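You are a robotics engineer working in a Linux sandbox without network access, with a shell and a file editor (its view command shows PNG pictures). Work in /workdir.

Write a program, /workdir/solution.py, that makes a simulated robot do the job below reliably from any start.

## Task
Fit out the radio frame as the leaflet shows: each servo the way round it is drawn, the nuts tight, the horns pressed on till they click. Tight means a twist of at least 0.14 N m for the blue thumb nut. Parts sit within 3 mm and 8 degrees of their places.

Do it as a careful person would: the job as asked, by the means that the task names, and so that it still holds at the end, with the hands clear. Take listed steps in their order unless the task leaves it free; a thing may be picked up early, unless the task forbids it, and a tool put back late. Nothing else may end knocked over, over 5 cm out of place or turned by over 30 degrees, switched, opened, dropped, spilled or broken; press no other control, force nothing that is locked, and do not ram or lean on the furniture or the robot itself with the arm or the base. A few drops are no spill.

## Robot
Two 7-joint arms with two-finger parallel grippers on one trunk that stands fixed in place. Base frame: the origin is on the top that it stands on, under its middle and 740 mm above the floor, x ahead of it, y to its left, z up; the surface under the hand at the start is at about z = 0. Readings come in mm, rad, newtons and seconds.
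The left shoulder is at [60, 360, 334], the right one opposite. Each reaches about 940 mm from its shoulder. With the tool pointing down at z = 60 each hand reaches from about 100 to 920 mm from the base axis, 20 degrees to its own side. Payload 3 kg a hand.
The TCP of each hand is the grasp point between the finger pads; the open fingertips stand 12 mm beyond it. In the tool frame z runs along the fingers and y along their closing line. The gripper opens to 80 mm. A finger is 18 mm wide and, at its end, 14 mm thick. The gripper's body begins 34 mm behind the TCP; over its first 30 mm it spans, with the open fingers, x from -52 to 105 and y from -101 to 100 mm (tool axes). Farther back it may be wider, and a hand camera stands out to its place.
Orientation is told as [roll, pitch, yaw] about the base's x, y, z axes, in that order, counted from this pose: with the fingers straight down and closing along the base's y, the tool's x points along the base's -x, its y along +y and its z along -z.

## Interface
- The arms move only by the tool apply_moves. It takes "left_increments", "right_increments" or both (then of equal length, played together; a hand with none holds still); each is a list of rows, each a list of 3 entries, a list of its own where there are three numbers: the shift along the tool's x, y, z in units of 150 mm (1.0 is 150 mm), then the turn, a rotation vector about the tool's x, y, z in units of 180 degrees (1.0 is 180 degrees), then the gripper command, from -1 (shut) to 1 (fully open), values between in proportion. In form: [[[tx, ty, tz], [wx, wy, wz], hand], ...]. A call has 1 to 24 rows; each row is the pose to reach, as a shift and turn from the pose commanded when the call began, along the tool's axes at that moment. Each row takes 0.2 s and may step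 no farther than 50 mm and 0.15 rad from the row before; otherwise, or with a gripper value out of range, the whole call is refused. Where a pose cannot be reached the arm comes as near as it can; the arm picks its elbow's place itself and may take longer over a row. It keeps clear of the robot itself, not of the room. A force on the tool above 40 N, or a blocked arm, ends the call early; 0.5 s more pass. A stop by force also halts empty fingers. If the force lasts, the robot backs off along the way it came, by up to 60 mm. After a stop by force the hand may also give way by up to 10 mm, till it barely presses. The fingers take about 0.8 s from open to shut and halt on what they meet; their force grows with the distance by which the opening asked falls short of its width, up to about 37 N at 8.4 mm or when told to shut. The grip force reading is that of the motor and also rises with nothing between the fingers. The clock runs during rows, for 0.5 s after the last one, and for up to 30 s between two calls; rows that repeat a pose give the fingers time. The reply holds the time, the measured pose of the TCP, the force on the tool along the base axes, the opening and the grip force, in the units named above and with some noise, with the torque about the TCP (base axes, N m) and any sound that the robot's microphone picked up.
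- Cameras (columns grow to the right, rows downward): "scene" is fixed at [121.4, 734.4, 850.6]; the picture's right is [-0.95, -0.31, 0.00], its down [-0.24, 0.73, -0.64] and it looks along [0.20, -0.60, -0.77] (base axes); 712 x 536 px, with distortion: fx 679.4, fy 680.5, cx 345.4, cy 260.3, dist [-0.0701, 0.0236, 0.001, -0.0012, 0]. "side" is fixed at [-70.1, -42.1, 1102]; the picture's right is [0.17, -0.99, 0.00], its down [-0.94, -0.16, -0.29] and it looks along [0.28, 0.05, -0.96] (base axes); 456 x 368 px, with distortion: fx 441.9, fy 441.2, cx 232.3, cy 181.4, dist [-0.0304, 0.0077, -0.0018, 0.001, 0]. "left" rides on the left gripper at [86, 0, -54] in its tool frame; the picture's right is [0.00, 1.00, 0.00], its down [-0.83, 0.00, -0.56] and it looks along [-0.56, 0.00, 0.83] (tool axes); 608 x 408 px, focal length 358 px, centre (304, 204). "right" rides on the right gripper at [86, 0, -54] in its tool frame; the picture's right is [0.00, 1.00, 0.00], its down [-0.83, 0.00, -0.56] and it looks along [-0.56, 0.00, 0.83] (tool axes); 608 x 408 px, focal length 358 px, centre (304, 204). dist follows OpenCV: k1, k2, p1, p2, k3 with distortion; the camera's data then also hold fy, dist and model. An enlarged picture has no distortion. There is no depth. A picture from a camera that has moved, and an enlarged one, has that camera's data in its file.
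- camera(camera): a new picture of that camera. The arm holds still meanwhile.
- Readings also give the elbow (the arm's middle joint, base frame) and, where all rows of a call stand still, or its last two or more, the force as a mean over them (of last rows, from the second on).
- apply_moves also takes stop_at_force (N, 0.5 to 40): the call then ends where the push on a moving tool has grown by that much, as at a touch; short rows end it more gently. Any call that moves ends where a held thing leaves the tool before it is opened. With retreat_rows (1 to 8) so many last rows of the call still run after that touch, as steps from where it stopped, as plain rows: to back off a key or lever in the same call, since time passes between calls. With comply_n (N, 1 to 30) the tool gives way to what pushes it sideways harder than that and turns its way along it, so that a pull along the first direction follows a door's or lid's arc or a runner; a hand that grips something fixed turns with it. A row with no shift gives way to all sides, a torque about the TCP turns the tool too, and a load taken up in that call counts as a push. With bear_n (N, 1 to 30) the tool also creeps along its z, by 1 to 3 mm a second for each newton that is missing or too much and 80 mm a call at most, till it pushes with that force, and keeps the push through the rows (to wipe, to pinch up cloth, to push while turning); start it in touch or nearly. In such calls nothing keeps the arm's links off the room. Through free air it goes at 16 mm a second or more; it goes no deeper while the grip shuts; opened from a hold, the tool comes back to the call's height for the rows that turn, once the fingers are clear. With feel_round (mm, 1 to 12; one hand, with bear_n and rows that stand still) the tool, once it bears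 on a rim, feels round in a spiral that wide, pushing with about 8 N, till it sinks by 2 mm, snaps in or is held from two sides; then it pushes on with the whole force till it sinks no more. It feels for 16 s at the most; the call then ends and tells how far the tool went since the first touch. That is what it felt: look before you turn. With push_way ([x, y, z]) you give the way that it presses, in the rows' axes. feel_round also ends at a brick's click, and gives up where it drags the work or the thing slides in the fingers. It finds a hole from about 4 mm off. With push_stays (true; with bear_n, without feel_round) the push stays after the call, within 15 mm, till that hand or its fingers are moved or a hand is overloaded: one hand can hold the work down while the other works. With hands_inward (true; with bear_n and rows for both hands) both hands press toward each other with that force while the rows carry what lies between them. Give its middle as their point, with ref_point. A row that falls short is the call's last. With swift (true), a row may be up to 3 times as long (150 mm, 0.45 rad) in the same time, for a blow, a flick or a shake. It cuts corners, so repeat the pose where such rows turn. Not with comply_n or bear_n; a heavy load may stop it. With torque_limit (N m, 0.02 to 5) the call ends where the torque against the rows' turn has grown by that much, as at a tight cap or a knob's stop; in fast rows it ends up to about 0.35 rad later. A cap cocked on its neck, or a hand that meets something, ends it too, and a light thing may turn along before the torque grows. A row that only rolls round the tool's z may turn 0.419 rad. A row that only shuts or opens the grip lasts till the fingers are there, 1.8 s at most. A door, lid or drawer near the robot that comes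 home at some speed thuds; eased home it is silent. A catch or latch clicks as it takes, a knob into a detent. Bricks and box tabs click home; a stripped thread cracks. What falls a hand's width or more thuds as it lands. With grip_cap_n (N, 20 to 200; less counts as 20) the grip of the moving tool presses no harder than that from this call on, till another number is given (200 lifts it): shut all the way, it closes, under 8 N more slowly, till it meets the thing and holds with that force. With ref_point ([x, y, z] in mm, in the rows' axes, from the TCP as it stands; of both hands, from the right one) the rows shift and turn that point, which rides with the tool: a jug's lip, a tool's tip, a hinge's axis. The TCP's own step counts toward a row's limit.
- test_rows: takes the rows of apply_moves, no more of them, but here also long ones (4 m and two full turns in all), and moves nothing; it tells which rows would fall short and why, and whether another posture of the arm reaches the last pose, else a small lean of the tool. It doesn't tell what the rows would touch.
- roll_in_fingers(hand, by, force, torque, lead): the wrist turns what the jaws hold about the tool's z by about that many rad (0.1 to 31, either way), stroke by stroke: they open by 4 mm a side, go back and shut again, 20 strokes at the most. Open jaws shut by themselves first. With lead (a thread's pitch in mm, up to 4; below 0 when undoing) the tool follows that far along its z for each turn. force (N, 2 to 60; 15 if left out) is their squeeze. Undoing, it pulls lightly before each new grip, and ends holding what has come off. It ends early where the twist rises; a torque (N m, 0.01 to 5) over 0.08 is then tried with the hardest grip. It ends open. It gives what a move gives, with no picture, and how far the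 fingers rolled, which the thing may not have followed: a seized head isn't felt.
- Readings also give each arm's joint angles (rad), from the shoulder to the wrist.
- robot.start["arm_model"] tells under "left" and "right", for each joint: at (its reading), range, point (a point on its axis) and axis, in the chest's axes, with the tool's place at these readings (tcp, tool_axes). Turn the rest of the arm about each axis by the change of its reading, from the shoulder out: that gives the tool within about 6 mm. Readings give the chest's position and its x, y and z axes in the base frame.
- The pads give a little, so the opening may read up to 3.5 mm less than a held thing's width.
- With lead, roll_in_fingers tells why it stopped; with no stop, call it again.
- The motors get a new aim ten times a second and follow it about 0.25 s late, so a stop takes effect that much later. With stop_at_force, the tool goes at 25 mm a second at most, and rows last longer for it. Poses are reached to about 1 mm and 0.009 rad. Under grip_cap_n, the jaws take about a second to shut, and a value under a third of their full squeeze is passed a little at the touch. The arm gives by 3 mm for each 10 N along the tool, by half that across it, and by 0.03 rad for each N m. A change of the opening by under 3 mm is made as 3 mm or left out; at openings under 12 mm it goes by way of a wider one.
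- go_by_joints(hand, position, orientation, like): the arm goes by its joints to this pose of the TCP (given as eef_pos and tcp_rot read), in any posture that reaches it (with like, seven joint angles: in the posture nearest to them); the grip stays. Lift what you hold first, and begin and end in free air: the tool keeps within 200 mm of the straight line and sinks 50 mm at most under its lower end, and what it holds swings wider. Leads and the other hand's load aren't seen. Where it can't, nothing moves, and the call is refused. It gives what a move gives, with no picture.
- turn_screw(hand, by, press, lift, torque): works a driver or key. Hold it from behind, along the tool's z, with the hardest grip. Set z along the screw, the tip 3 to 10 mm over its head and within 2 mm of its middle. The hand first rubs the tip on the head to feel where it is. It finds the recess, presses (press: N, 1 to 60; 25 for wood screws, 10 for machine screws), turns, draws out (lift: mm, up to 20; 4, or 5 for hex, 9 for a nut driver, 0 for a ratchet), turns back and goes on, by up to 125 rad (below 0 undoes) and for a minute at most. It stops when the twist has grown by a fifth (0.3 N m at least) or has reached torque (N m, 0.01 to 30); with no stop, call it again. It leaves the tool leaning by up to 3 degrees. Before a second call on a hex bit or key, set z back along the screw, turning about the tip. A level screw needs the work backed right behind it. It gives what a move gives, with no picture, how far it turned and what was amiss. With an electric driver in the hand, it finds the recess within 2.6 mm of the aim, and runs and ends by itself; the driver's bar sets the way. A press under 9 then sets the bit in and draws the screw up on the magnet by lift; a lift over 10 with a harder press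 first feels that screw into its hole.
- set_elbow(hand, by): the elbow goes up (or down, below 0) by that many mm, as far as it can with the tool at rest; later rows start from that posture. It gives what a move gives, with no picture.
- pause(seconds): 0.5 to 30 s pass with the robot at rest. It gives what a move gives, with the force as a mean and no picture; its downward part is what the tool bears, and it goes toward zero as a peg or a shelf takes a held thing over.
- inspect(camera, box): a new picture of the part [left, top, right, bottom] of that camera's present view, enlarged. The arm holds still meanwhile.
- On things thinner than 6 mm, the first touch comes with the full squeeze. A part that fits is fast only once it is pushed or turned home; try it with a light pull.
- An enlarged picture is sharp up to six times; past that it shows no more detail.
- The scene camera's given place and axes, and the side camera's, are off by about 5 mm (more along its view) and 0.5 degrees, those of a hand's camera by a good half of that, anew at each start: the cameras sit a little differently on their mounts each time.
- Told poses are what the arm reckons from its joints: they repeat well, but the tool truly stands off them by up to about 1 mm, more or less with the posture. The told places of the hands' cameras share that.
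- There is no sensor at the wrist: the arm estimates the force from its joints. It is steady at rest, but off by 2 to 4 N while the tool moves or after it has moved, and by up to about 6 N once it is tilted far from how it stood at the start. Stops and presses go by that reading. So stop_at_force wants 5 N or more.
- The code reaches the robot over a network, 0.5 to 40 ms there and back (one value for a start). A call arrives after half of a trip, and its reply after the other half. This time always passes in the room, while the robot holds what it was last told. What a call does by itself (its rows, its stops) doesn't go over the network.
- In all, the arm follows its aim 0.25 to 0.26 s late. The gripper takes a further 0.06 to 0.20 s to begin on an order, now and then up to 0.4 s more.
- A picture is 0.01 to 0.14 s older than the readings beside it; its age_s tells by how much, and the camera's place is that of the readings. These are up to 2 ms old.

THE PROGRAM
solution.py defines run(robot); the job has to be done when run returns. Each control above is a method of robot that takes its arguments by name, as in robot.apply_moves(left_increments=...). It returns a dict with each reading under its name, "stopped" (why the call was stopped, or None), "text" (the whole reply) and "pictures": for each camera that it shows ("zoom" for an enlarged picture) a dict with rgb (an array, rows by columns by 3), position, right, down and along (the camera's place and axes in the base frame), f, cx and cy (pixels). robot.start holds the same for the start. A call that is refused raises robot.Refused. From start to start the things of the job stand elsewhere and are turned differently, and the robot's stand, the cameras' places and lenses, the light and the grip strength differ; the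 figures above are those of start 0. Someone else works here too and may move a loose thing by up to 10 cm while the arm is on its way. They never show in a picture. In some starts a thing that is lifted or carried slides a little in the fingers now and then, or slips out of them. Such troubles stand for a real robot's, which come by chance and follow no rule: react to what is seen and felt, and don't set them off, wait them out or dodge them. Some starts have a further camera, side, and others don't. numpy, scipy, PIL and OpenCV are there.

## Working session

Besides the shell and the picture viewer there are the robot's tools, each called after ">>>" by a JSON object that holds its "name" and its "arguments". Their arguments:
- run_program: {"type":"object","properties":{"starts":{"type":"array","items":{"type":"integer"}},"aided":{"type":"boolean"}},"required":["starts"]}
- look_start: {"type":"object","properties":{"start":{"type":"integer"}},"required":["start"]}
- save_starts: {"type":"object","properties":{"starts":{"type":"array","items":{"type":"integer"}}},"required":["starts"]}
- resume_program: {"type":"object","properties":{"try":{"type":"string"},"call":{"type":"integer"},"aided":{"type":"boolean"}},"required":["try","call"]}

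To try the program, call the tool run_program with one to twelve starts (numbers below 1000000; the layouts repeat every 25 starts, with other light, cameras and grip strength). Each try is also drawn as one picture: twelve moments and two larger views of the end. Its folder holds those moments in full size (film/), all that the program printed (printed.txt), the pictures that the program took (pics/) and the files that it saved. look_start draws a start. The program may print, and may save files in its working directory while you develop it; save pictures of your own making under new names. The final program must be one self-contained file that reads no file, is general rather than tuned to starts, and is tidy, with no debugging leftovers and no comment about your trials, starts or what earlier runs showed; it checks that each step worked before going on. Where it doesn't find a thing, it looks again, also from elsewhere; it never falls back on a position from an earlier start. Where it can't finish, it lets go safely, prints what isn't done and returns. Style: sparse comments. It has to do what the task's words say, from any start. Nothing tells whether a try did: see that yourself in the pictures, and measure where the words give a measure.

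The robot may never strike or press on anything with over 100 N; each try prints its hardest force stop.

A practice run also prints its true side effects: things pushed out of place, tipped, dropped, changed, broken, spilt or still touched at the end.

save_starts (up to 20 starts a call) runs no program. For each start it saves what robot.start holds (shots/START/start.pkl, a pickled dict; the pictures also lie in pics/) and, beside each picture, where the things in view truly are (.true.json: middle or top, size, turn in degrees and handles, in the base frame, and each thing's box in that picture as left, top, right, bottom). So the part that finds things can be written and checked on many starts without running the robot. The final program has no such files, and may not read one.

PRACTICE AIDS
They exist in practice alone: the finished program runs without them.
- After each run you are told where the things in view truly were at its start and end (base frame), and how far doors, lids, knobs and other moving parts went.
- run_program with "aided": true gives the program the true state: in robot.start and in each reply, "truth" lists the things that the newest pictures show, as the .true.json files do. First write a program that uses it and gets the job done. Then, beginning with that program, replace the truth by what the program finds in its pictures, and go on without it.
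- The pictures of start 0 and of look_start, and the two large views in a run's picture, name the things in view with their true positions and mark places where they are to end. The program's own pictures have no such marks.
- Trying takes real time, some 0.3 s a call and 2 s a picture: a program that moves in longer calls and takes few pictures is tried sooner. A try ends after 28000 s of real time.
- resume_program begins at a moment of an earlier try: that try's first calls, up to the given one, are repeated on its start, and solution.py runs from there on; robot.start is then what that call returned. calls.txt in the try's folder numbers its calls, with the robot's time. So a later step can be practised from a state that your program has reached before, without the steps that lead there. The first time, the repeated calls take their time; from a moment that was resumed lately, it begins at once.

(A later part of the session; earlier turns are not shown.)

```bash
cd /workdir; ls; ls dev src; wc -l src/*; cat src/a_geom.py src/b_arm.py
```

```text
dev
pics
runs
shots
solution.py
src
start0
v
dev:
build.sh
c1.py
c2.py
cal_told.pkl
cal_tool.pkl
dbg.py
dv.py
e1.py
e10.py
e11.py
e12.py
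e13.py
e2.py
e3.py
e4.py
e5.py
e6.py
e6_full.py
e7.py
e8.py
e9.py
ed.py
g1.py
g2.py
g3.py
g4.py
g5.py
g6.py
g7.py
g8.py
k1.py
k2.py
lib0.py
log.sh
m1.py
m2.py
m3.py
m4.py
mont.py
o
p1.py
p2.py
p3.py
p4.py
p5.py
p6.py
p7.py
q1.py
q2.py
q3.py
q4.py
q5.py
q6.py
quick.py
r1.py
rp.py
s1.py
s2.py
s3.py
s4.py
s5.py
seg.sh
sol.py
t1.py
t2.py
t3.py
tmpshapes.py
tr.sh

src:
a_geom.py
b_arm.py
c_vision.py
d_parts.py
e_rig.py
f_bench.py
g_plan.py
h_job.py
  173 src/a_geom.py
  114 src/b_arm.py
  413 src/c_vision.py
  250 src/d_parts.py
  241 src/e_rig.py
  336 src/f_bench.py
  176 src/g_plan.py
  335 src/h_job.py
 2038 total
"""Fits out the radio frame: servos, clamp bars, thumb nuts, horns, receiver, battery, weight.

Lengths are in mm, angles in rad, and poses are 4x4 matrices in the robot's base frame.
"""
import heapq
import itertools
from contextlib import suppress

import cv2
import numpy as np
from scipy.spatial.transform import Rotation

DEG = np.pi / 180
HANDS = ('left', 'right')
X, Y, Z = np.eye(3)
UP = Z


class Trouble(Exception):
    """A step did not work out."""


# ---------------------------------------------------------------- geometry

def rot(axis, angle):
    angle = np.asarray(angle, float)
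    i, j = (axis + 1) % 3, (axis + 2) % 3
    R = np.zeros(angle.shape + (3, 3))
    R[..., axis, axis] = 1
    R[..., i, i] = R[..., j, j] = np.cos(angle)
    R[..., j, i] = np.sin(angle)
    R[..., i, j] = -R[..., j, i]
    return R


def pose(R=np.eye(3), p=(0, 0, 0)):
    T = np.eye(4)
    T[:3, :3], T[:3, 3] = R, p
    return T


def shift(x=0., y=0., z=0.):
    return pose(p=(x, y, z))


def turn_x(angle):
    return pose(rot(0, angle))


def turn_y(angle):
    return pose(rot(1, angle))


def turn_z(angle):
    return pose(rot(2, angle))


def inv(T):
    return pose(T[:3, :3].T, -T[:3, :3].T @ T[:3, 3])


def carry(T, points):
    return np.asarray(points, float) @ T[:3, :3].T + T[:3, 3]


def spread(poses, points):
    """The points as each of the poses carries them."""
    return points[:, :3] @ poses[:, :3, :3].transpose(0, 2, 1) + poses[:, None, :3, 3]


def norm(v):
    return np.sqrt(np.einsum('...i,...i', v, v))


def unit(v):
    return v / np.maximum(norm(v), 1e-9)[..., None]


def rotvec(R):
    return Rotation.from_matrix(R[:3, :3]).as_rotvec()


def twist(d):
    return pose(Rotation.from_rotvec(d[3:]).as_matrix(), d[:3])


def apart(A, B):
    """Distance and angle between two poses."""
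    return norm(A[:3, 3] - B[:3, 3]), norm(rotvec(inv(A) @ B))


def heading(T):
    return np.arctan2(T[1, 0], T[0, 0])


def lean(T):
    return np.arccos(np.clip(T[2, 2], -1, 1))


def wrap(angle):
    return (angle + np.pi) % (2 * np.pi) - np.pi


def swing(a, b):
    """The least rotation that takes direction a to direction b."""
    axis = np.cross(a, b)
    return Rotation.from_rotvec(unit(axis) * np.arctan2(norm(axis), a @ b)).as_matrix()


def other(hand):
    return 'right' if hand == 'left' else 'left'


DOWN = pose(np.diag([-1., 1., -1.]))


class Solid:
    """A box, or a cylinder about its z axis."""

    def __init__(self, T, half, round_=False):
        self.T, self.half, self.round = T, np.array(half, float), round_

    def moved(self, T):
        return Solid(T @ self.T, self.half, self.round)

    def local(self, points):
        return (points - self.T[:3, 3]) @ self.T[:3, :3]

    def distance(self, points):
        x, y, z = (np.abs(points @ axis - self.T[:3, 3] @ axis) for axis in self.T[:3, :3].T)
        if self.round:
            x, y = np.sqrt(x * x + y * y), 0.
        x, y, z = x - self.half[0], y - self.half[1], z - self.half[2]
        outside = np.sqrt(np.maximum(x, 0) ** 2 + np.maximum(y, 0) ** 2 + np.maximum(z, 0) ** 2)
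        return outside + np.minimum(np.maximum(np.maximum(x, y), z), 0)

    def hides(self, points, eye, grow=0.):
        """Which points this solid screens from the eye."""
        p = self.local(points)
        d = self.local(eye) - p
        d[np.abs(d) < 1e-9] = 1e-9
        half = np.maximum(self.half + grow, .05)
        a, b = (-half - p) / d, (half - p) / d
        near, far = np.minimum(a, b).max(1), np.maximum(a, b).min(1)
        if self.round:
            dd = np.sum(d[:, :2] ** 2, 1)
            mid = -np.sum(p[:, :2] * d[:, :2], 1) / dd
            span = np.sqrt(np.maximum(mid ** 2 - (np.sum(p[:, :2] ** 2, 1) - half[0] ** 2) / dd, 0))
            near, far = np.maximum(near, mid - span), np.minimum(far, mid + span)
        return (np.maximum(near, 0) < np.minimum(far, 1))


def block(x, y, z):
    ends = np.array([x, y, z], float)
    return Solid(pose(p=ends.mean(1)), np.abs(ends[:, 1] - ends[:, 0]) / 2)


def post(x, y, radius, z):
    return Solid(shift(x, y, np.mean(z)), (radius, radius, abs(z[1] - z[0]) / 2), True)


def clearance(centres, radii, solids, far=60.):
    """Least gap between each set of spheres (..., n, 3) and the solids, up to what counts as far."""
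    gap = np.full(centres.shape[:-2], far)
    flat = centres.reshape(-1, 3)
    low, high = np.transpose([(column.min(), column.max()) for column in flat.T]) + np.outer((-1, 1), radii.max() + far)
    for solid in solids:
        reach = np.abs(solid.T[:3, :3]) @ solid.half
        if np.all(solid.T[:3, 3] + reach > low) and np.all(solid.T[:3, 3] - reach < high):
            gap = np.minimum(gap, (solid.distance(flat).reshape(centres.shape[:-1]) - radii).min(-1))
    return gap


# ---------------------------------------------------------------- arm kinematics

FINGERTIP = 12.
CAMERA_SLANT = 34
BACKWARD_LEAN = 1.22
PALM = np.array([(0, y, -57, 23) for y in np.linspace(-82, 82, 9)]
                + [(0, y, -85, 33) for y in np.linspace(-70, 70, 5)]
                + [(-40, y, -56, 16) for y in (-18, 0, 18)] + [(-30, 0, -80, 26)]
                + [(x, y, z, 12) for x, z in ((94, -58), (85, -64)) for y in (-6, 6)]
                + [(78, 0, -88, 22), (45, 0, -125, 40)], float)
# Spheres round the links: the link, its joint (shoulder, elbow, wrist), offset, radius,
# and the further berth that the robot keeps there from its own parts.
LINKS = np.array([(0, 0, 0, -70, 0, 62, 16), (1, 0, 0, 70, 0, 62, 31), (1, 0, 0, 35, 70, 62, 0),
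                  (1, 0, 0, 0, 140, 62, 0), (1, 0, 0, 0, 220, 62, 0), (2, 1, -40, -30, -40, 60, 0),
                  (2, 1, 0, -58, 0, 57, 0), (3, 1, 0, 58, 0, 57, 22), (3, 1, -60, 20, 60, 60, 15),
                  (4, 2, 0, 0, -240, 60, 19), (4, 2, 0, 35, -175, 55, 0), (4, 2, 0, 70, -115, 42, 0),
                  (4, 2, 0, 80, -55, 42, 9), (4, 2, 0, 78, 0, 54, 11), (4, 2, 0, 10, 0, 56, 54),
                  (5, 2, -86, 0, -35, 48, 0), (5, 2, -86, 0, 15, 48, 0), (5, 2, -88, 0, 72, 47, 3)], float)
RADII, BERTHS = np.r_[LINKS[:, 5], PALM[:, 3]], np.r_[LINKS[:, 6], np.full(len(PALM), 8)]


def finger_spheres(opening, stroke=0.):
    """Spheres that fill the fingers while they open by the stroke from the given opening."""
    out = min(stroke, 80 - opening) / 2
    tips = [(x, y, z, r) for z, r in ((11, 1), (4, 2), (-3, 2))
            for x in (r - 9, 0, 9 - r) for y in np.linspace(r, 14 + out - r, 4)]
    shanks = [(x, y + out, z, 6) for x in (-4.5, 4.5) for y, z in ((13, -9), (17, -16), (21, -23), (21, -31))]
    one = np.array(tips + shanks, float) + (0, opening / 2, 0, 0)
    return np.vstack([one, one * (1, -1, 1, 1)])


def finger_solids(opening):
    inner = opening / 2
    return [block((-x, x), (side * (inner + y0), side * (inner + y1)), z) for side in (-1, 1)
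            for x, y0, y1, z in ((9.5, -.5, 17, (-7, FINGERTIP)), (11, 7, 27, (-37, -5)))]


class Arm:
    """Forward and inverse kinematics, taken from the robot's own arm model."""

    def __init__(self, model, chest):
        axes, points = np.array(model['axis'], float), np.array(model['point'], float)
        tool = pose(np.array(model['tool_axes'], float).T, model['tcp'])
        for i, angle in enumerate(model['at']):
            R = Rotation.from_rotvec(-angle * unit(axes[i])).as_matrix()
            undo = pose(R, points[i] - R @ points[i])
            axes[i + 1:], points[i + 1:] = axes[i + 1:] @ R.T, carry(undo, points[i + 1:])
            tool = undo @ tool
        self.sign = np.sign([axes[i, 2 - i % 2] for i in range(7)])
        self.limits = np.array(model['range'], float)
        self.limits[1, 0] = max(self.limits[1, 0], -BACKWARD_LEAN)
        self.shoulder = points[0] + chest
        self.upper = (points[3] - points[0]) * (1, 0, 1)
        self.fore = (points[4] - points[3]) * (1, 0, 1)
        self.tip = (tool[:3, 3] - points[4]) * (1, 0, 1)
        self.tool = Rotation.from_matrix(tool[:3, :3]).as_matrix()

    def frames(self, q):
        angles, R = np.atleast_2d(q) * self.sign, [np.eye(3)]
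        for i in range(7):
            R.append(R[-1] @ rot(2 - i % 2, angles[:, i]))
        R = np.stack(R[1:], 1)
        elbow = self.shoulder + R[:, 2] @ self.upper
        wrist = elbow + R[:, 3] @ self.fore
        return R, np.stack([np.broadcast_to(self.shoulder, elbow.shape), elbow, wrist], 1)

    def tool_poses(self, q):
        R, joints = self.frames(q)
        T = np.tile(np.eye(4), (len(R), 1, 1))
        T[:, :3, :3], T[:, :3, 3] = R[:, 6] @ self.tool, joints[:, 2] + R[:, 5] @ self.tip
        return T

    def sphere_centres(self, q):
        R, joints = self.frames(q)
        link, joint = LINKS[:, :2].astype(int).T
        links = joints[:, joint] + np.einsum('nkij,kj->nki', R[:, link], LINKS[:, 2:5])
        return np.concatenate([links, spread(self.tool_poses(q), PALM)], 1)

    def postures(self, T, step=.04):
        """All postures that reach the pose, sampled along the last joint."""
        t7 = np.arange(*self.limits[6], step) * self.sign[6]
        R6 = T[:3, :3] @ self.tool.T @ rot(2, -t7)
        d = T[:3, 3] - R6 @ self.tip - self.shoulder
        a, b = norm(self.upper), norm(self.fore)
        found = []
        with np.errstate(invalid='ignore'):
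            t4 = (np.arccos((np.sum(d * d, 1) - a * a - b * b) / (2 * a * b))
                  + np.arctan2(*self.upper[::2]) - np.arctan2(*self.fore[::2]))
            u = rot(1, -t4) @ self.upper + self.fore
            v = np.einsum('nij,ni->nj', R6, d)
            for bend in (1, -1):
                t6 = wrap(bend * np.arccos(u[:, 2] / norm(v[:, ::2])) - np.arctan2(v[:, 0], v[:, 2]))
                w = np.einsum('nij,nj->ni', rot(1, t6), v)
                t5 = wrap(np.arctan2(0, u[:, 0]) - np.arctan2(w[:, 1], w[:, 0]))
                R3 = R6 @ rot(1, -t6) @ rot(2, -t5) @ rot(1, -t4)
                for s in (1, -1):
                    found.append(np.stack([np.arctan2(s * R3[:, 1, 2], s * R3[:, 0, 2]),
                                           s * np.arccos(R3[:, 2, 2]),
                                           np.arctan2(s * R3[:, 2, 1], -s * R3[:, 2, 0]),
                                           t4, t5, t6, t7], 1))
            q = np.vstack(found) * self.sign
            return q[self.room(q).min(1) > .03]

    def room(self, q):
        return np.minimum(q - self.limits[:, 0], self.limits[:, 1] - q)

    def strain(self, q):
        """How awkward postures are: near a joint's end, a straight wrist, a swung elbow."""
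        tight = np.maximum(1 - self.room(q) / (.4, .3, .4, .12, .4, .3, .4), 0)
        straight = np.maximum(1 - q[:, 5] / .45, 0)
        return (3 * np.sum(tight ** 2, 1) + np.minimum(straight, 1.3) ** 2
                + .08 * (q[:, 0] ** 2 + q[:, 2] ** 2 + q[:, 4] ** 2) + 3 * np.maximum(np.abs(q[:, 2]) - 1, 0) ** 2)
```

```bash
cd /workdir; cat src/c_vision.py src/d_parts.py
```

```text
# ---------------------------------------------------------------- pictures and shape fitting

# For each colour: its hue and the spread of it in degrees, its least and its greatest saturation.
HUES = {'grey': (0, 400, -1, .22), 'green': (118, 42, .14, 9), 'blue': (180, 22, .5, 9), 'red': (-22, 24, .55, 9),
        'yellow': (22, 13, .55, 9), 'wood': (8, 22, .15, .7), 'purple': (-105, 35, .22, 9),
        'lime': (98, 19, .2, 9)}
PAINTS = list(HUES) + ['ink']


def ramp(value, low, high):
    return np.clip((value - low) / (high - low), 0, 1)


def hue_and_saturation(rgb):
    r, g, b = np.moveaxis(np.log(rgb + 8), -1, 0)
    u, v = (r - b) / 2 ** .5, (2 * g - r - b) / 6 ** .5
    return np.arctan2(v, u), np.hypot(u, v)


def tints(rgb):
    """How much each pixel is of each colour, from 0 to 1."""
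    hue, saturation = hue_and_saturation(rgb)
    return {name: ramp(np.abs(wrap(hue - middle * DEG)), 1.25 * spread * DEG, .75 * spread * DEG)
            * ramp(saturation, low - .2 * abs(low), low + .2 * abs(low)) * ramp(saturation, 1.25 * high, .75 * high)
            for name, (middle, spread, low, high) in HUES.items()}


def white_of(views):
    """The colour that grey things have in these views."""
    pixels, white = np.vstack([view.blurred(2)[::4, ::4].reshape(-1, 3) for view in views]), np.array([1.07, 1.04, .89])
    for limit in (.22, .18, .14, .1):
        saturation = hue_and_saturation(pixels / white)[1]
        white = np.median(pixels[saturation <= max(limit, np.percentile(saturation, 10))], 0)
        white /= white.mean()
    return white


def camera_pose(picture):
    axes = np.array([picture[key] for key in ('right', 'down', 'along')], float).T
    return pose(Rotation.from_matrix(axes).as_matrix(), picture['position'])


def sample(image, uv):
    flat = uv.reshape(-1, 2).astype(np.float32)
    grid = np.pad(flat, ((0, -len(flat) % 512 + 512), (0, 0))).reshape(-1, 512, 2)
    values = cv2.remap(image, grid, None, cv2.INTER_LINEAR, borderMode=cv2.BORDER_REPLICATE)
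    return values.reshape((-1,) + image.shape[2:])[:len(flat)].reshape(uv.shape[:-1] + image.shape[2:])


class View:
    """A hand camera's picture, with its pose and the solids that may stand in its way."""

    def __init__(self, picture, tool, camera, screens=(), white=(1., 1., 1.)):
        self.tool, self.T = tool, tool @ camera
        self.rgb = np.asarray(picture['rgb'], np.float32) / np.float32(white)
        self.f = picture['f']
        self.centre = np.array([picture['cx'], picture['cy']]) - .5
        self.size = np.array(self.rgb.shape[1::-1])
        self.screens = list(screens)
        self.cache = {}

    @property
    def eye(self):
        return self.T[:3, 3]

    def depth(self, points):
        return np.maximum((points - self.eye) @ self.T[:3, 2], 1.)

    def project(self, points):
        return (points - self.eye) @ self.T[:3, :2] * (self.f / self.depth(points))[..., None] + self.centre

    def inside(self, uv, margin=2):
        return np.all((uv >= margin) & (uv <= self.size - 1 - margin), -1)

    def sees(self, points, screens=()):
        seen = self.inside(self.project(points))
        for solid in itertools.chain(self.screens, screens):
            seen &= ~solid.hides(points, self.eye, -.3)
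        return seen

    def rays(self, uv):
        return unit((np.asarray(uv, float) - self.centre) / self.f @ self.T[:3, :2].T + self.T[:3, 2])

    def on_level(self, uv, z):
        ray = self.rays(uv)
        return self.eye + ray * ((z - self.eye[2]) / np.minimum(ray[..., 2], -1e-3))[..., None]

    def blurred(self, sigma):
        sigma = max(.75, round(sigma * 2) / 2)
        if sigma not in self.cache:
            self.cache[sigma] = cv2.GaussianBlur(self.rgb, (0, 0), sigma)
        return self.cache[sigma]

    def reduced(self, scale):
        """A smaller copy of the picture, the places of its pixels, and which of them are not screened."""
        small = cv2.resize(self.rgb, None, fx=scale, fy=scale, interpolation=cv2.INTER_AREA)
        uv = (np.indices(small.shape[:2])[::-1].transpose(1, 2, 0) + .5) / scale - .5
        return small, uv, ~self.covered(uv, self.screens, 2.)

    def covered(self, uv, solids, grow):
        far, mask = self.eye + 3000 * self.rays(uv).reshape(-1, 3), np.zeros(uv.shape[:-1], bool)
        for solid in solids:
            mask |= solid.hides(far, self.eye, grow).reshape(mask.shape)
        return mask

    def cues(self, scale):
        """Reduced maps of the edges in eight directions, followed by those of the paints."""
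        small, _, shown = self.reduced(scale)
        gx, gy = (cv2.Sobel(np.sqrt(small + 10), -1, *order) / 8 for order in ((1, 0), (0, 1)))
        whole, maps = np.hypot(norm(gx), norm(gy)) + 1e-6, []
        for angle in np.arange(8) * np.pi / 8:
            across = norm(gx * np.cos(angle) + gy * np.sin(angle))
            edges = across ** 2 / (across ** 2 + .06) * (across / whole) ** 6
            maps.append(np.where(shown, cv2.GaussianBlur(edges, (0, 0), .9), .15))
        maps += [np.where(shown, cv2.dilate(tint, np.ones((3, 3))), .4) for tint in tints(small).values()]
        return np.array(maps + [np.ones_like(whole)], np.float32)

    def blobs(self, distance, masks):
        """Pixels round which a colour stands out, strongest first, for each colour."""
        grain = 3.
        small, uv, shown = self.reduced(min(1., distance / self.f / grain))
        shown &= ~self.covered(uv, masks, 3.)
        ground = cv2.medianBlur(np.clip(small, 0, 255).astype(np.uint8), 33).astype(np.float32)
        maps, light = tints(small), np.log((small.mean(2) + 8) / (ground.mean(2) + 8))
        contrast = np.maximum(ramp(light, -.08, -.3), (1 - tints(ground)['grey']) * ramp(light, .55, .35))
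        maps['black'] = np.maximum(maps['grey'] * contrast, maps['purple'])
        maps['white'] = maps['grey'] * ramp(light, .08, .3)
        found = {}
        for name, tint in maps.items():
            tint = (tint * shown).astype(np.float32)
            heap = cv2.GaussianBlur(tint, (0, 0), 8 / grain) - .5 * cv2.GaussianBlur(tint, (0, 0), 25 / grain)
            peaks = (heap > .2) & (heap == cv2.dilate(heap, np.ones((13, 13))))
            found[name] = uv[peaks][np.argsort(-heap[peaks])]
        return found


class Shape:
    """What a thing looks like: samples of its edges and its paint, and the solids that it fills."""

    def __init__(self, spacing=1.5):
        self.spacing = spacing
        self.edges, self.paint = np.zeros((0, 14)), np.zeros((0, 7))
        self.rods, self.solids, self.slack = [], [], []

    def edge(self, points, tangent, face_a, face_b, rounding=0., crease=1.):
        columns = [np.broadcast_to(np.asarray(v, float), points.shape) for v in (points, tangent, face_a, face_b)]
        columns[1:] = map(unit, columns[1:])
        self.edges = np.vstack([self.edges, np.hstack(columns + [np.tile((rounding, crease), (len(points), 1))])])

    def line(self, a, b, face_a, face_b, rounding=0., crease=1.):
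        a, b = np.array(a, float), np.array(b, float)
        n = max(2, int(norm(b - a) / self.spacing))
        self.edge(a + np.outer((np.arange(n) + .75) / (n + .5), b - a), b - a, face_a, face_b, rounding, crease)

    def outline(self, corners, face):
        for a, b in zip(corners, np.roll(corners, 1, 0)):
            self.line(a, b, face, face)

    def coat(self, colour, points, faces):
        points = np.array(points, float).reshape(-1, 3)
        rows = np.c_[points, np.broadcast_to(faces, points.shape), np.full(len(points), PAINTS.index(colour))]
        self.paint = np.vstack([self.paint, rows])

    def strip(self, area):
        self.paint = self.paint[area.distance(self.paint[:, :3]) > .8]

    def patch(self, colour, x, y, z, face):
        """Paints over a flat rectangle, given by two spans and a level."""
        area = block(*(np.broadcast_to(span, 2) for span in (x, y, z)))
        self.strip(area)
        inner = np.maximum(area.half - self.spacing, 0)
        ticks = [np.linspace(-h, h, int(np.ceil(h / (1.6 * self.spacing))) + 1) for h in inner]
        self.coat(colour, area.T[:3, 3] + list(itertools.product(*ticks)), face)

    def panel(self, colour, x, y, z, face):
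        self.patch(colour, x, y, z, face)
        corners = np.array(list(itertools.product(*map(np.atleast_1d, (x, y, z)))), float)
        self.outline(corners[[0, 1, 3, 2]], face)

    def fill(self, solid, slack=.3):
        self.solids.append(solid)
        self.slack.append(slack)

    def box(self, colour, x, y, z, rounding=0., crease=.3):
        solid = block(x, y, z)
        self.fill(solid, .3 + .32 * rounding)
        core, axes = solid.half - rounding, np.eye(3)
        for i, sa, sb in itertools.product(range(3), (-1, 1), (-1, 1)):
            a, b = sa * axes[i - 1], sb * axes[i - 2]
            middle = solid.T[:3, 3] + (a + b) * core
            self.line(middle - axes[i] * core, middle + axes[i] * core, a, b, rounding, crease)
        for i, end in itertools.product(range(3), (0, 1)):
            spans = [span[end] if k == i else span for k, span in enumerate((x, y, z))]
            self.patch(colour, *spans, (2 * end - 1) * axes[i])

    def spokes(self, radius):
        angles = np.linspace(0, 2 * np.pi, max(20, int(2 * np.pi * radius / self.spacing)), endpoint=False)
        return rot(2, angles)[:, :, 0]

    def ring(self, centre, radius, face_a=(0, 1), face_b=None, crease=1.):
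        """A circular edge between two faces, each given by its radial and axial normal."""
        out = self.spokes(radius)
        faces = [out * face[0] + UP * face[1] for face in (face_a, face_b or face_a)]
        self.edge(np.array(centre) + radius * out, np.cross(UP, out), *faces, 0., crease)

    def drum(self, colour, x, y, radius, z, chamfer=0., crease=.3):
        self.fill(post(x, y, radius, z), .3 + .5 * chamfer)
        out = self.spokes(radius)[::4]
        self.coat(colour, (x, y, np.mean(z)) + radius * out, out)
        self.rods.append((x, y, radius, z[0] + chamfer, z[1] - chamfer))
        for level, way in zip(z, (-1, 1)):
            self.coat(colour, (x, y, level) + .6 * radius * out, way * UP)
            if chamfer:
                self.ring((x, y, level), radius - chamfer, (0, way), (1, way), crease)
                self.ring((x, y, level - way * chamfer), radius, (1, 0), (1, way), crease)
            else:
                self.ring((x, y, level), radius, (0, way), (1, 0), crease)

    def placed(self, T):
        return [solid.moved(T) for solid in self.solids]

    def open_to(self, points, eye):
        free = np.ones(len(points), bool)
        for solid, slack in zip(self.solids, self.slack):
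            free &= ~solid.hides(points, eye, -slack)
        return free

    def contours(self, eye):
        """Points, tangents and weights of the edges that show from the eye, in the shape's axes."""
        points, tangents, face_a, face_b = self.edges[:, :12].reshape(-1, 4, 3).transpose(1, 0, 2)
        sight = unit(eye - points)
        front_a, front_b = np.sum(face_a * sight, 1), np.sum(face_b * sight, 1)
        rim = (front_a > 0) != (front_b > 0)
        across = unit(np.cross(sight, tangents))
        across *= np.sign(np.sum(across * (face_a + face_b), 1))[:, None]
        points = points + self.edges[:, 12:13] * np.where(rim[:, None], across, unit(face_a + face_b))
        weights = np.where(rim, 1., self.edges[:, 13] * (np.minimum(front_a, front_b) > .12))
        rows = [np.c_[points, tangents, weights][weights > 0]]
        for x, y, radius, low, high in self.rods:
            to_eye = eye[:2] - (x, y)
            if norm(to_eye) > 1.5 * radius:
                for side in (-1, 1):
                    angle = np.arctan2(to_eye[1], to_eye[0]) + side * np.arccos(radius / norm(to_eye))
                    levels = np.linspace(low, high, int((high - low) / self.spacing) + 4)[1:-1]
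                    rows.append([(x + radius * np.cos(angle), y + radius * np.sin(angle), z, 0, 0, 1, 1)
                                 for z in levels])
        rows = np.vstack(rows)
        rows = rows[self.open_to(rows[:, :3], eye)]
        return rows[:, :3], rows[:, 3:6], rows[:, 6]

    def colours(self, eye):
        """Points, colour numbers and weights of the paint that shows from the eye."""
        rows = self.paint[np.sum(self.paint[:, 3:6] * unit(eye - self.paint[:, :3]), 1) > .3]
        rows = rows[self.open_to(rows[:, :3], eye)]
        numbers = rows[:, 6].astype(int)
        return rows[:, :3], numbers, np.bincount(numbers)[numbers] ** -.6


def match_edges(shape, T, view, reach, screens=()):
    """Looks across each modelled edge, up to reach mm, for the edge in the picture.

    Returns the points, the unit directions of search, the offsets found (nan for none) and weights.
    """
    points, tangents, weights = shape.contours(carry(inv(T), view.eye))
    points, tangents = carry(T, points), tangents @ T[:3, :3].T
    seen = view.sees(points, screens)
    points, tangents, weights = points[seen], tangents[seen], weights[seen]
    if not len(points):
        return points, points, weights, weights
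    across = np.cross(unit(view.eye - points), tangents)
    weights, across = weights * norm(across), unit(across)
    pixel = float(np.median(view.depth(points))) / view.f
    step = max(reach / 9, .6 * pixel)
    n = int(np.clip(np.ceil(reach / step), 3, 9)) + 2
    offsets = np.arange(-n, n + 1) * step
    probes = (points[:, None, None] + offsets[:, None, None] * across[:, None, None]
              + np.linspace(-.4, .4, 5)[:, None] * shape.spacing * tangents[:, None, None])
    profile = sample(view.blurred(.6 * step / pixel), view.project(probes)).mean(2)
    slope = norm(profile[:, 2:] - profile[:, :-2])
    left, mid, right = slope[:, :-2], slope[:, 1:-1], slope[:, 2:]
    offsets, contrast = offsets[2:-2], mid / np.sqrt(profile[:, 2:-2].mean(2) + 10)
    merit = np.where((mid >= left) & (mid >= right) & (contrast > .5),
                     np.minimum(contrast, 4.) * np.exp(-(offsets / offsets[-1]) ** 2), 0)
    rows, best = np.arange(len(points)), merit.argmax(1)
    left, mid, right = left[rows, best], mid[rows, best], right[rows, best]
    found = offsets[best] + step * .5 * (left - right) / np.minimum(left + right - 2 * mid, -1e-6)
    return points, across, np.where(merit[rows, best] > 0, found, np.nan), weights


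def robust_step(J, offsets, weights, reach, stiffness, gone):
    step = np.zeros(len(gone))
    for scale in reach * np.array([1, .7, .5, .35, .25, .25]):
        w = 6 * weights / (1 + ((offsets - J @ step) / scale) ** 2) ** 2
        step = np.linalg.solve(J.T * w @ J + stiffness, J.T @ (w * offsets) - stiffness @ gone)
    return step


FREE = (10, 10, 10, .3, .3, .3)
LEVEL = (10, 10, .02, 2e-4, 2e-4, .3)


def fit(shape, T, views, reaches=(2.5, 1.5, .8, .5), play=FREE, pivot=None, screens=()):
    """Moves the shape onto the edges in the views; play is its freedom along and about the pivot's axes."""
< truncated lines 304-365 >
...y(T, points))
            layers = np.rint(np.arctan2(way[:, 1], way[:, 0]) * 8 / np.pi + 4).astype(int) % 8
            heat = gather(layers, carry(T, points), weights)
            points, numbers, weights = shape.colours(eye)
            heat = heat * gather(8 + numbers, carry(T, points), weights)
            scores[k] *= heat.max() ** (1 / len(views))
            moves.append(np.unravel_index(heat.argmax(), heat.shape)[::-1])
        lines.append((view.eye, view.rays(view.project(centres) + (np.array(moves) - n) / scale)))
    planes = [(np.eye(3) - rays[:, :, None] * rays[:, None], eye) for eye, rays in lines]
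    A = sum(P for P, _ in planes) + 1e-3 * np.outer(UP, UP)
    moved = np.linalg.solve(A, (sum(P @ eye for P, eye in planes) + 1e-3 * centres * UP)[..., None])[..., 0]
    scores /= 1 + sum(norm(np.einsum('nij,nj->ni', P, moved - eye)) for P, eye in planes) ** 2 / 100
    return [(scores[k], shift(*moved[k] - centres[k]) @ poses[k]) for k in np.argsort(-scores)]


def footprint(views, colour, level):
    """Level pose of the largest patch of a colour in the views, with y along its length."""
    grid = np.stack(np.meshgrid(np.arange(0, 700, 3.), np.arange(-720, 720, 3.), [level], indexing='ij'), -1)[:, :, 0]
    seen = [view.sees(grid.reshape(-1, 3)).reshape(grid.shape[:2]) for view in views]
    votes = [tints(sample(view.blurred(1), view.project(grid)))[colour] for view in views]
    mask = np.uint8(np.sum(np.multiply(votes, seen), 0) > .5 * np.sum(seen, 0))
    mask = cv2.morphologyEx(mask, cv2.MORPH_CLOSE, np.ones((4, 4)))
    count, labels, stats, _ = cv2.connectedComponentsWithStats(cv2.morphologyEx(mask, cv2.MORPH_OPEN, np.ones((5, 5))))
    for label in 1 + np.argsort(-stats[1:, cv2.CC_STAT_AREA])[:3]:
        (x, y), (a, b), angle = cv2.minAreaRect(np.float32(grid[labels == label][:, :2]))
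        yield shift(x, y, level) @ turn_z((angle + 90 * (a > b)) * DEG)


def calibrate(shape, T, views, reaches):
    """Finds a camera's mount and the pose of a level shape together, from views taken all round it."""
    mount, start = inv(views[0].tool) @ views[0].T, T
    d = np.zeros(12 + 3 * len(views))
    for reach in reaches:
        play = np.r_[3, 3, 3, .006, .006, .006, 10, 10, .3, 1e-3, 1e-3, .1, [.2 if reach < 2 else .005] * 3 * len(views)]
        J, offsets, weights = [], [], []
        for k, view in enumerate(views):
            own = slice(12 + 3 * k, 15 + 3 * k)
            points, across, found, weight = match_edges(shape, shift(*d[own]) @ T, view, reach)
            rows, axes, ok = np.zeros((len(points), len(d))), view.T[:3, :3], np.isfinite(found)
            rows[:, :6] = -np.c_[across @ axes, np.cross(points - view.eye, across) @ axes]
            rows[:, 6:12], rows[:, own] = np.c_[across, np.cross(points - T[:3, 3], across)], across
            J, offsets, weights = J + [rows[ok]], np.r_[offsets, found[ok]], np.r_[weights, weight[ok]]
        d += robust_step(np.vstack(J), offsets, weights, reach, np.diag(play ** -2.), d)
        T = shift(*start[:3, 3]) @ twist(d[6:12]) @ pose(start[:3, :3])
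        for view in views:
            view.T = view.tool @ mount @ twist(d[:6])
    return mount @ twist(d[:6]), T


# ---------------------------------------------------------------- the parts of the kit

SLOTS = (-34, 34, 0)
STUDS = tuple(itertools.product((-27, 27), (-82, 82)))
RECEIVER_AT, BATTERY_AT, WEIGHT_AT = -140, 142, 200
SHAFT_AT = 10
MAT_TOP, STAND_TOP, FRAME_TOP = 9., 21., 47.
SHEET = shift(z=2) @ turn_y(-62 * DEG)
PLAN_AT = np.array([64., -153., 0.])


def servo_shape():
    shape = Shape()
    shape.box('grey', (-20, 20), (-10, 10), (0, 36.4), 1.2)
    shape.box('grey', (-27, 27), (-9, 9), (26.2, 28.7), .4)
    shape.drum('grey', SHAFT_AT, 0, 7.2, (36.4, 39.5))
    shape.drum('yellow', SHAFT_AT, 0, 3, (39, 43), .5, .6)
    for side in (-1, 1):
        shape.patch('purple', (-19, 19), 10 * side, (9, 22.7), (0, side, 0))
        shape.patch('purple', 20 * side, (-9, 9), (9, 22.7), (side, 0, 0))
        shape.panel('grey', (-13, 13), 10.1 * side, (9.5, 21), (0, side, 0))
        for z in (9, 22.7):
            shape.line((-19, 10 * side, z), (19, 10 * side, z), (0, side, 0), (0, side, 0))
            shape.line((20 * side, -9, z), (20 * side, 9, z), (side, 0, 0), (side, 0, 0))
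    return shape


def bar_shape():
    shape = Shape(2.)
    shape.box('red', (-91, 91), (-6, 6), (0, 8), .5)
    for x in (-82, 82):
        shape.ring((x, 0, 8), 2.9)
        shape.ring((x, 0, 0), 2.9, (0, -1))
    return shape


def nut_shape():
    shape = Shape(1.)
    shape.drum('blue', 0, 0, 10.7, (4, 14), .6)
    shape.drum('blue', 0, 0, 6, (0, 4))
    shape.ring((0, 0, 14), 3.45)
    shape.ring((0, 0, 0), 3.45, (0, -1))
    return shape


def horn_shape():
    shape = Shape(1.)
    shape.drum('grey', 0, 0, 11, (3.5, 9), .5)
    shape.drum('grey', 0, 0, 5.5, (0, 3.5))
    shape.ring((0, 0, 9.1), 2.2)
    shape.ring((0, 0, 0), 3.2, (0, -1))
    return shape


def receiver_shape():
    shape = Shape()
    shape.box('yellow', (-23, 23), (-13, 13), (0, 18), 2.5, .1)
    shape.strip(block((-18, 18), (-3.5, 3.5), (18, 18)))
    for end in (-1, 1):
        shape.panel('ink', 23.1 * end, (-9, 9), (8, 15), (end, 0, 0))
        shape.coat('ink', [(16.6 * end, y, 18) for y in (-2, 0, 2)] + [(15.5 * end, 0, 18)], UP)
    return shape


def battery_shape():
    shape = Shape(2.)
    shape.box('lime', (-36, 36), (-17, 17), (0, 22), 3.5, .1)
    shape.panel('grey', (-30.6, 30.6), (-13.75, 13.75), 22.1, UP)
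    return shape


def weight_shape():
    shape = Shape(1.)
    shape.drum('yellow', 0, 0, 12, (0, 24), 1., .6)
    return shape


def frame_shape():
    """The frame about its middle slot, with the top of its plate at z = 0 and its nose along y."""
    shape = Shape(2.)

    def wall(corners, z, crease):
        corners = np.c_[corners, np.full(len(corners), z)]
        for a, b in zip(corners, np.roll(corners, -1, 0)):
            shape.line(a, b, UP, np.cross(b - a, UP), 0., crease)

    def oblong(y, a, b):
        return [(a, y - b), (a, y + b), (-a, y + b), (-a, y - b)]

    side = [(34, -172), (50, -100), (50, 100), (46, 165), (28, 210), (14, 226)]
    wall(side + [(-x, y) for x, y in side[::-1]], 0, .5)
    for y in SLOTS:
        wall(oblong(y, 20.4, 10.4)[::-1], 0, .5)
    for y, a, b, height in ((RECEIVER_AT, 23.5, 13.5, 6), (BATTERY_AT, 36.5, 17.5, 8)):
        wall(oblong(y, a + 3.5, b + 3.5), height, 0.)
        wall(oblong(y, a, b)[::-1], height - 1.2, 0.)
    shape.ring((0, WEIGHT_AT, 7.6), 15.9, (1, 0), (0, 1), 0.)
    shape.ring((0, WEIGHT_AT, 6.9), 12.6, (-1, 0), (0, 1), 0.)
    for x, y in STUDS:
        shape.rods.append((x, y, 2.4, 11, 22))
    return shape


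def leaflet_shape():
    """The leaflet in its own plane, with x up the sheet from the middle of its lower edge."""
    shape = Shape(6.)
    shape.outline([(0, -210, 0), (297, -210, 0), (297, 210, 0), (0, 210, 0)], UP)
    for y in (-102, 0, 102):
        shape.line((8, y, 0), (266, y, 0), UP, UP)
    shape.line((137, -204, 0), (137, 204, 0), UP, UP)
    return shape


def sphere_points(count):
    z = 1 - (2 * np.arange(count) + 1) / count
    return np.sqrt(1 - z * z)[:, None] * rot(2, 2.39996 * np.arange(count))[:, :, 0] + z[:, None] * UP


# Spots of the finger pads that may take hold (tool x and z), and what each costs.
PAD_SPOTS = ((0, 7.5, 0), (0, 3, .15), (0, 9.7, .25), (6, 9.3, .7), (-6, 9.3, .7))
GRASP_ANGLES = np.add.outer((0, 90, 180, 270), (0, 15, 30, 35, 45, 55, 60, 75)).ravel() * DEG


class Kind:
    """A sort of part: its looks, its symmetries, the ways it can lie and the ways it can be held.

    Each hold is a point between the pads, the axis along which they close, and the width there.
    """

    def __init__(self, name, shape, clues, spins, flips, ups, holds, entry):
        self.name, self.shape, self.clues, self.entry, self.round = name, shape, clues.split(), entry, spins > 2
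        self.skin = shape.edges[:, [0, 1, 2, 12]]
        self.middle = UP * (self.skin[:, 2] + self.skin[:, 3]).max() / 2
        self.radius = (norm(self.skin[:, :3] - self.middle) + self.skin[:, 3]).max()
        self.turns = np.array([shift(*self.middle) @ turn_z(2 * np.pi * k / spins) @ turn_x(np.pi * flip)
                               @ shift(*-self.middle) for k in range(spins) for flip in range(flips)])
        self.ups = np.array(ups, float)
        grasps = [(shift(*point) @ pose(swing(Y, unit(axis))) @ turn_y(angle) @ turn_z(side) @ DOWN
                   @ shift(-x, 0, -z), width, cost + .1 * rank)
                  for rank, (point, axis, width) in enumerate(holds) for angle in GRASP_ANGLES
                  for side in (0, np.pi) for x, z, cost in PAD_SPOTS]
        grasps = [(G, width, cost) for G, width, cost in grasps if self.fits_in_hand(G, width)]
        grasps, self.widths, self.costs = map(np.array, zip(*grasps))
        self.grasps = self.turns[:, None] @ grasps

    def fits_in_hand(self, G, width):
        spheres = np.vstack([PALM, finger_spheres(width + 3)])
        return clearance(carry(G, spheres[:, :3]), spheres[:, 3], self.shape.solids) > .7

    def centre(self, T):
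        return carry(T, self.middle)

    def bottom(self, T):
        return (carry(T, self.skin[:, :3])[:, 2] - self.skin[:, 3]).min()

    def uprightness(self, T):
        return (T @ self.turns)[:, 2, 2].max()

    def tidy(self, T):
        """The same pose, with a leaning round part spun so that its y axis is level."""
        if self.round and abs(T[2, 2]) < .999:
            return T @ turn_z(np.arctan2(T[2, 1], T[2, 0]))
        return T

    def twin(self, T, like):
        """Of the poses that look the same as T, the one that is turned most like the given one."""
        twins = T @ self.turns
        best = twins[np.einsum('nij,ij->n', twins[:, :3, :3], like[:3, :3]).argmax()]
        return pose(swing(like[:3, 2], best[:3, 2]) @ like[:3, :3], best[:3, 3]) if self.round else best

    def mismatch(self, A, B):
        """How far the part's surface moves between two poses, at the most."""
        return norm(carry(self.twin(A, B), self.skin[:, :3]) - carry(B, self.skin[:, :3])).max()

    def distinct(self, ups):
        kept = []
        for up in ups:
            if all((self.turns[:, :3, :3] @ up @ known).max() < .975 for known in kept):
                kept.append(up)
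        return kept

    def attitudes(self, centre, ups, count):
        """Poses about a centre, with each of the part's given directions upward, at so many headings."""
        return [shift(*centre) @ turn_z(yaw) @ pose(swing(up + 1e-7, UP)) @ shift(*-self.middle)
                for up in self.distinct(ups)
                for yaw in np.arange(1 if self.round and abs(up[2]) == 1 else count) * 2 * np.pi / count]

    def settled(self, T, levels):
        """The pose laid flat on the nearest level, or None if it is not nearly so."""
        ups = (T @ self.turns)[:, :3, :3] @ self.ups.T
        up = max(ups.transpose(0, 2, 1).reshape(-1, 3), key=lambda way: way[2])
        flat = shift(*self.centre(T)) @ pose(swing(up, UP)) @ shift(*-self.centre(T)) @ T
        flat = shift(z=min((level - self.bottom(flat) for level in levels), key=abs)) @ flat
        return flat if self.mismatch(flat, T) < 1.8 + .03 * self.radius else None

    def recognise(self, views, centre, span, levels, screens=(), tumbled=False):
        """The likeliest pose near a point, with its likeness; tumbled tries every attitude."""
        ups, grain = (sphere_points(100), 2.) if tumbled else (self.ups, 1.4)
        poses = self.attitudes(centre, ups, int(np.clip(2.2 * self.radius / grain, 16, 24 if tumbled else 144)))
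        starts, found = [], []
        ranked = sweep(self.shape, self.middle, poses, views, span, grain)
        for score, T in ranked[:150]:
            if len(starts) == (14 if tumbled else 6) or score < .65 * ranked[0][0]:
                break
            if all(self.mismatch(T, known) > min(.4 * self.radius, 10) for known in starts):
                starts.append(T)
        starts.append(fit(self.shape, starts[0], views, (7, 6, 5), screens=screens))
        for T in starts:
            T = fit(self.shape, T, views, (3.5, 2.5, 2, 1.5, 1, .6), screens=screens)
            odds, flat = self.odds(T), self.settled(T, levels)
            if flat is None:
                sunk = len(views) > 1 and self.bottom(T) < levels[0] - 3
                found.append((likeness(self.shape, T, views, screens) * odds * (.5 if sunk else .92), T))
            else:
                found.append((likeness(self.shape, T, views, screens) * odds * .93, flat))
                flat = fit(self.shape, flat, views, (1.5, .8, .5), LEVEL, screens=screens)
                found.append((likeness(self.shape, flat, views, screens) * odds, flat))
        score, T = max(found, key=lambda entry: entry[0])
        return self.tidy(T) if self.round else self.facing(T, views, screens), score

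    def odds(self, T):
        return 1. if self.uprightness(T) > .8 else .92

    def facing(self, T, views, screens):
        """Of a pose and those half a turn from it, the one whose markings match best."""
        alone = [(fit(self.shape, T, [view], (1.2, .8, .5), LEVEL, screens=screens), [view]) for view in views]
        turns = [shift()] + [shift(*self.middle) @ pose(rot(i, np.pi)) @ shift(*-self.middle) for i in range(3)]
        return T @ max(turns, key=lambda turn: self.odds(T @ turn) * sum(
            likeness(self.shape, seen @ turn, view, screens) for seen, view in alone))


SERVO = Kind('servo', servo_shape(), 'black', 1, 1, (Z, Y, -Y),
             [((0, 0, 34.5), X, 40), ((0, 0, 26), Y, 20), ((0, 0, 27.4), X, 54), ((0, 0, 11), X, 40),
              ((0, -5, 11), X, 40), ((0, 5, 11), X, 40), ((-11, -4, 18.2), Z, 36.4), ((-11, 4, 18.2), Z, 36.4),
              ((-12, 0, 31), Y, 20), ((12, 0, 31), Y, 20), ((0, 0, 10), Y, 20)], 25.8)
BAR = Kind('clamp bar', bar_shape(), 'red', 2, 2, (Z, Y), [((x, 0, 6.2), Y, 12) for x in (58, 30, 0, 76)], 21.6)
NUT = Kind('thumb nut', nut_shape(), 'blue', 12, 1, (Z, -Z, X),
           [((0, 0, 8.5), Y, 20.6), ((3, 0, 7), Z, 14), ((0, 0, 9), Y + .5 * Z, 22.5)], 8.5)
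HORN = Kind('servo horn', horn_shape(), 'white', 12, 1, (Z, -Z, X),
            [((0, 0, 6.5), Y, 22), ((0, 0, 4), Y, 22), ((0, 0, 4.5), Z, 9), ((8, 0, 6.2), Z, 5.5)], 3.)
RECEIVER = Kind('receiver', receiver_shape(), 'yellow', 2, 1, (Z, -Z, Y),
                [((0, 0, 13), Y, 26), ((0, 0, 11), X, 46), ((0, 0, 9), Z, 18), ((15, 0, 14), Y, 26),
                 ((0, 7, 13.5), X, 46)], 6.)
BATTERY = Kind('battery', battery_shape(), 'white lime', 2, 1, (Z, -Z, Y),
               [((0, 0, 15), Y, 34), ((0, 0, 13.5), X, 72), ((0, 0, 11), Z, 22), ((23, 0, 16), Y, 34)], 8.)
WEIGHT = Kind('nose weight', weight_shape(), 'yellow', 12, 2, (Z, X), [((0, 0, 16), Y, 24), ((0, 0, 12), Z, 24)], 8.)
KIT = {SERVO: 3, BAR: 2, NUT: 4, HORN: 3, RECEIVER: 1, BATTERY: 1, WEIGHT: 1}
FRAME, LEAFLET = frame_shape(), leaflet_shape()
```

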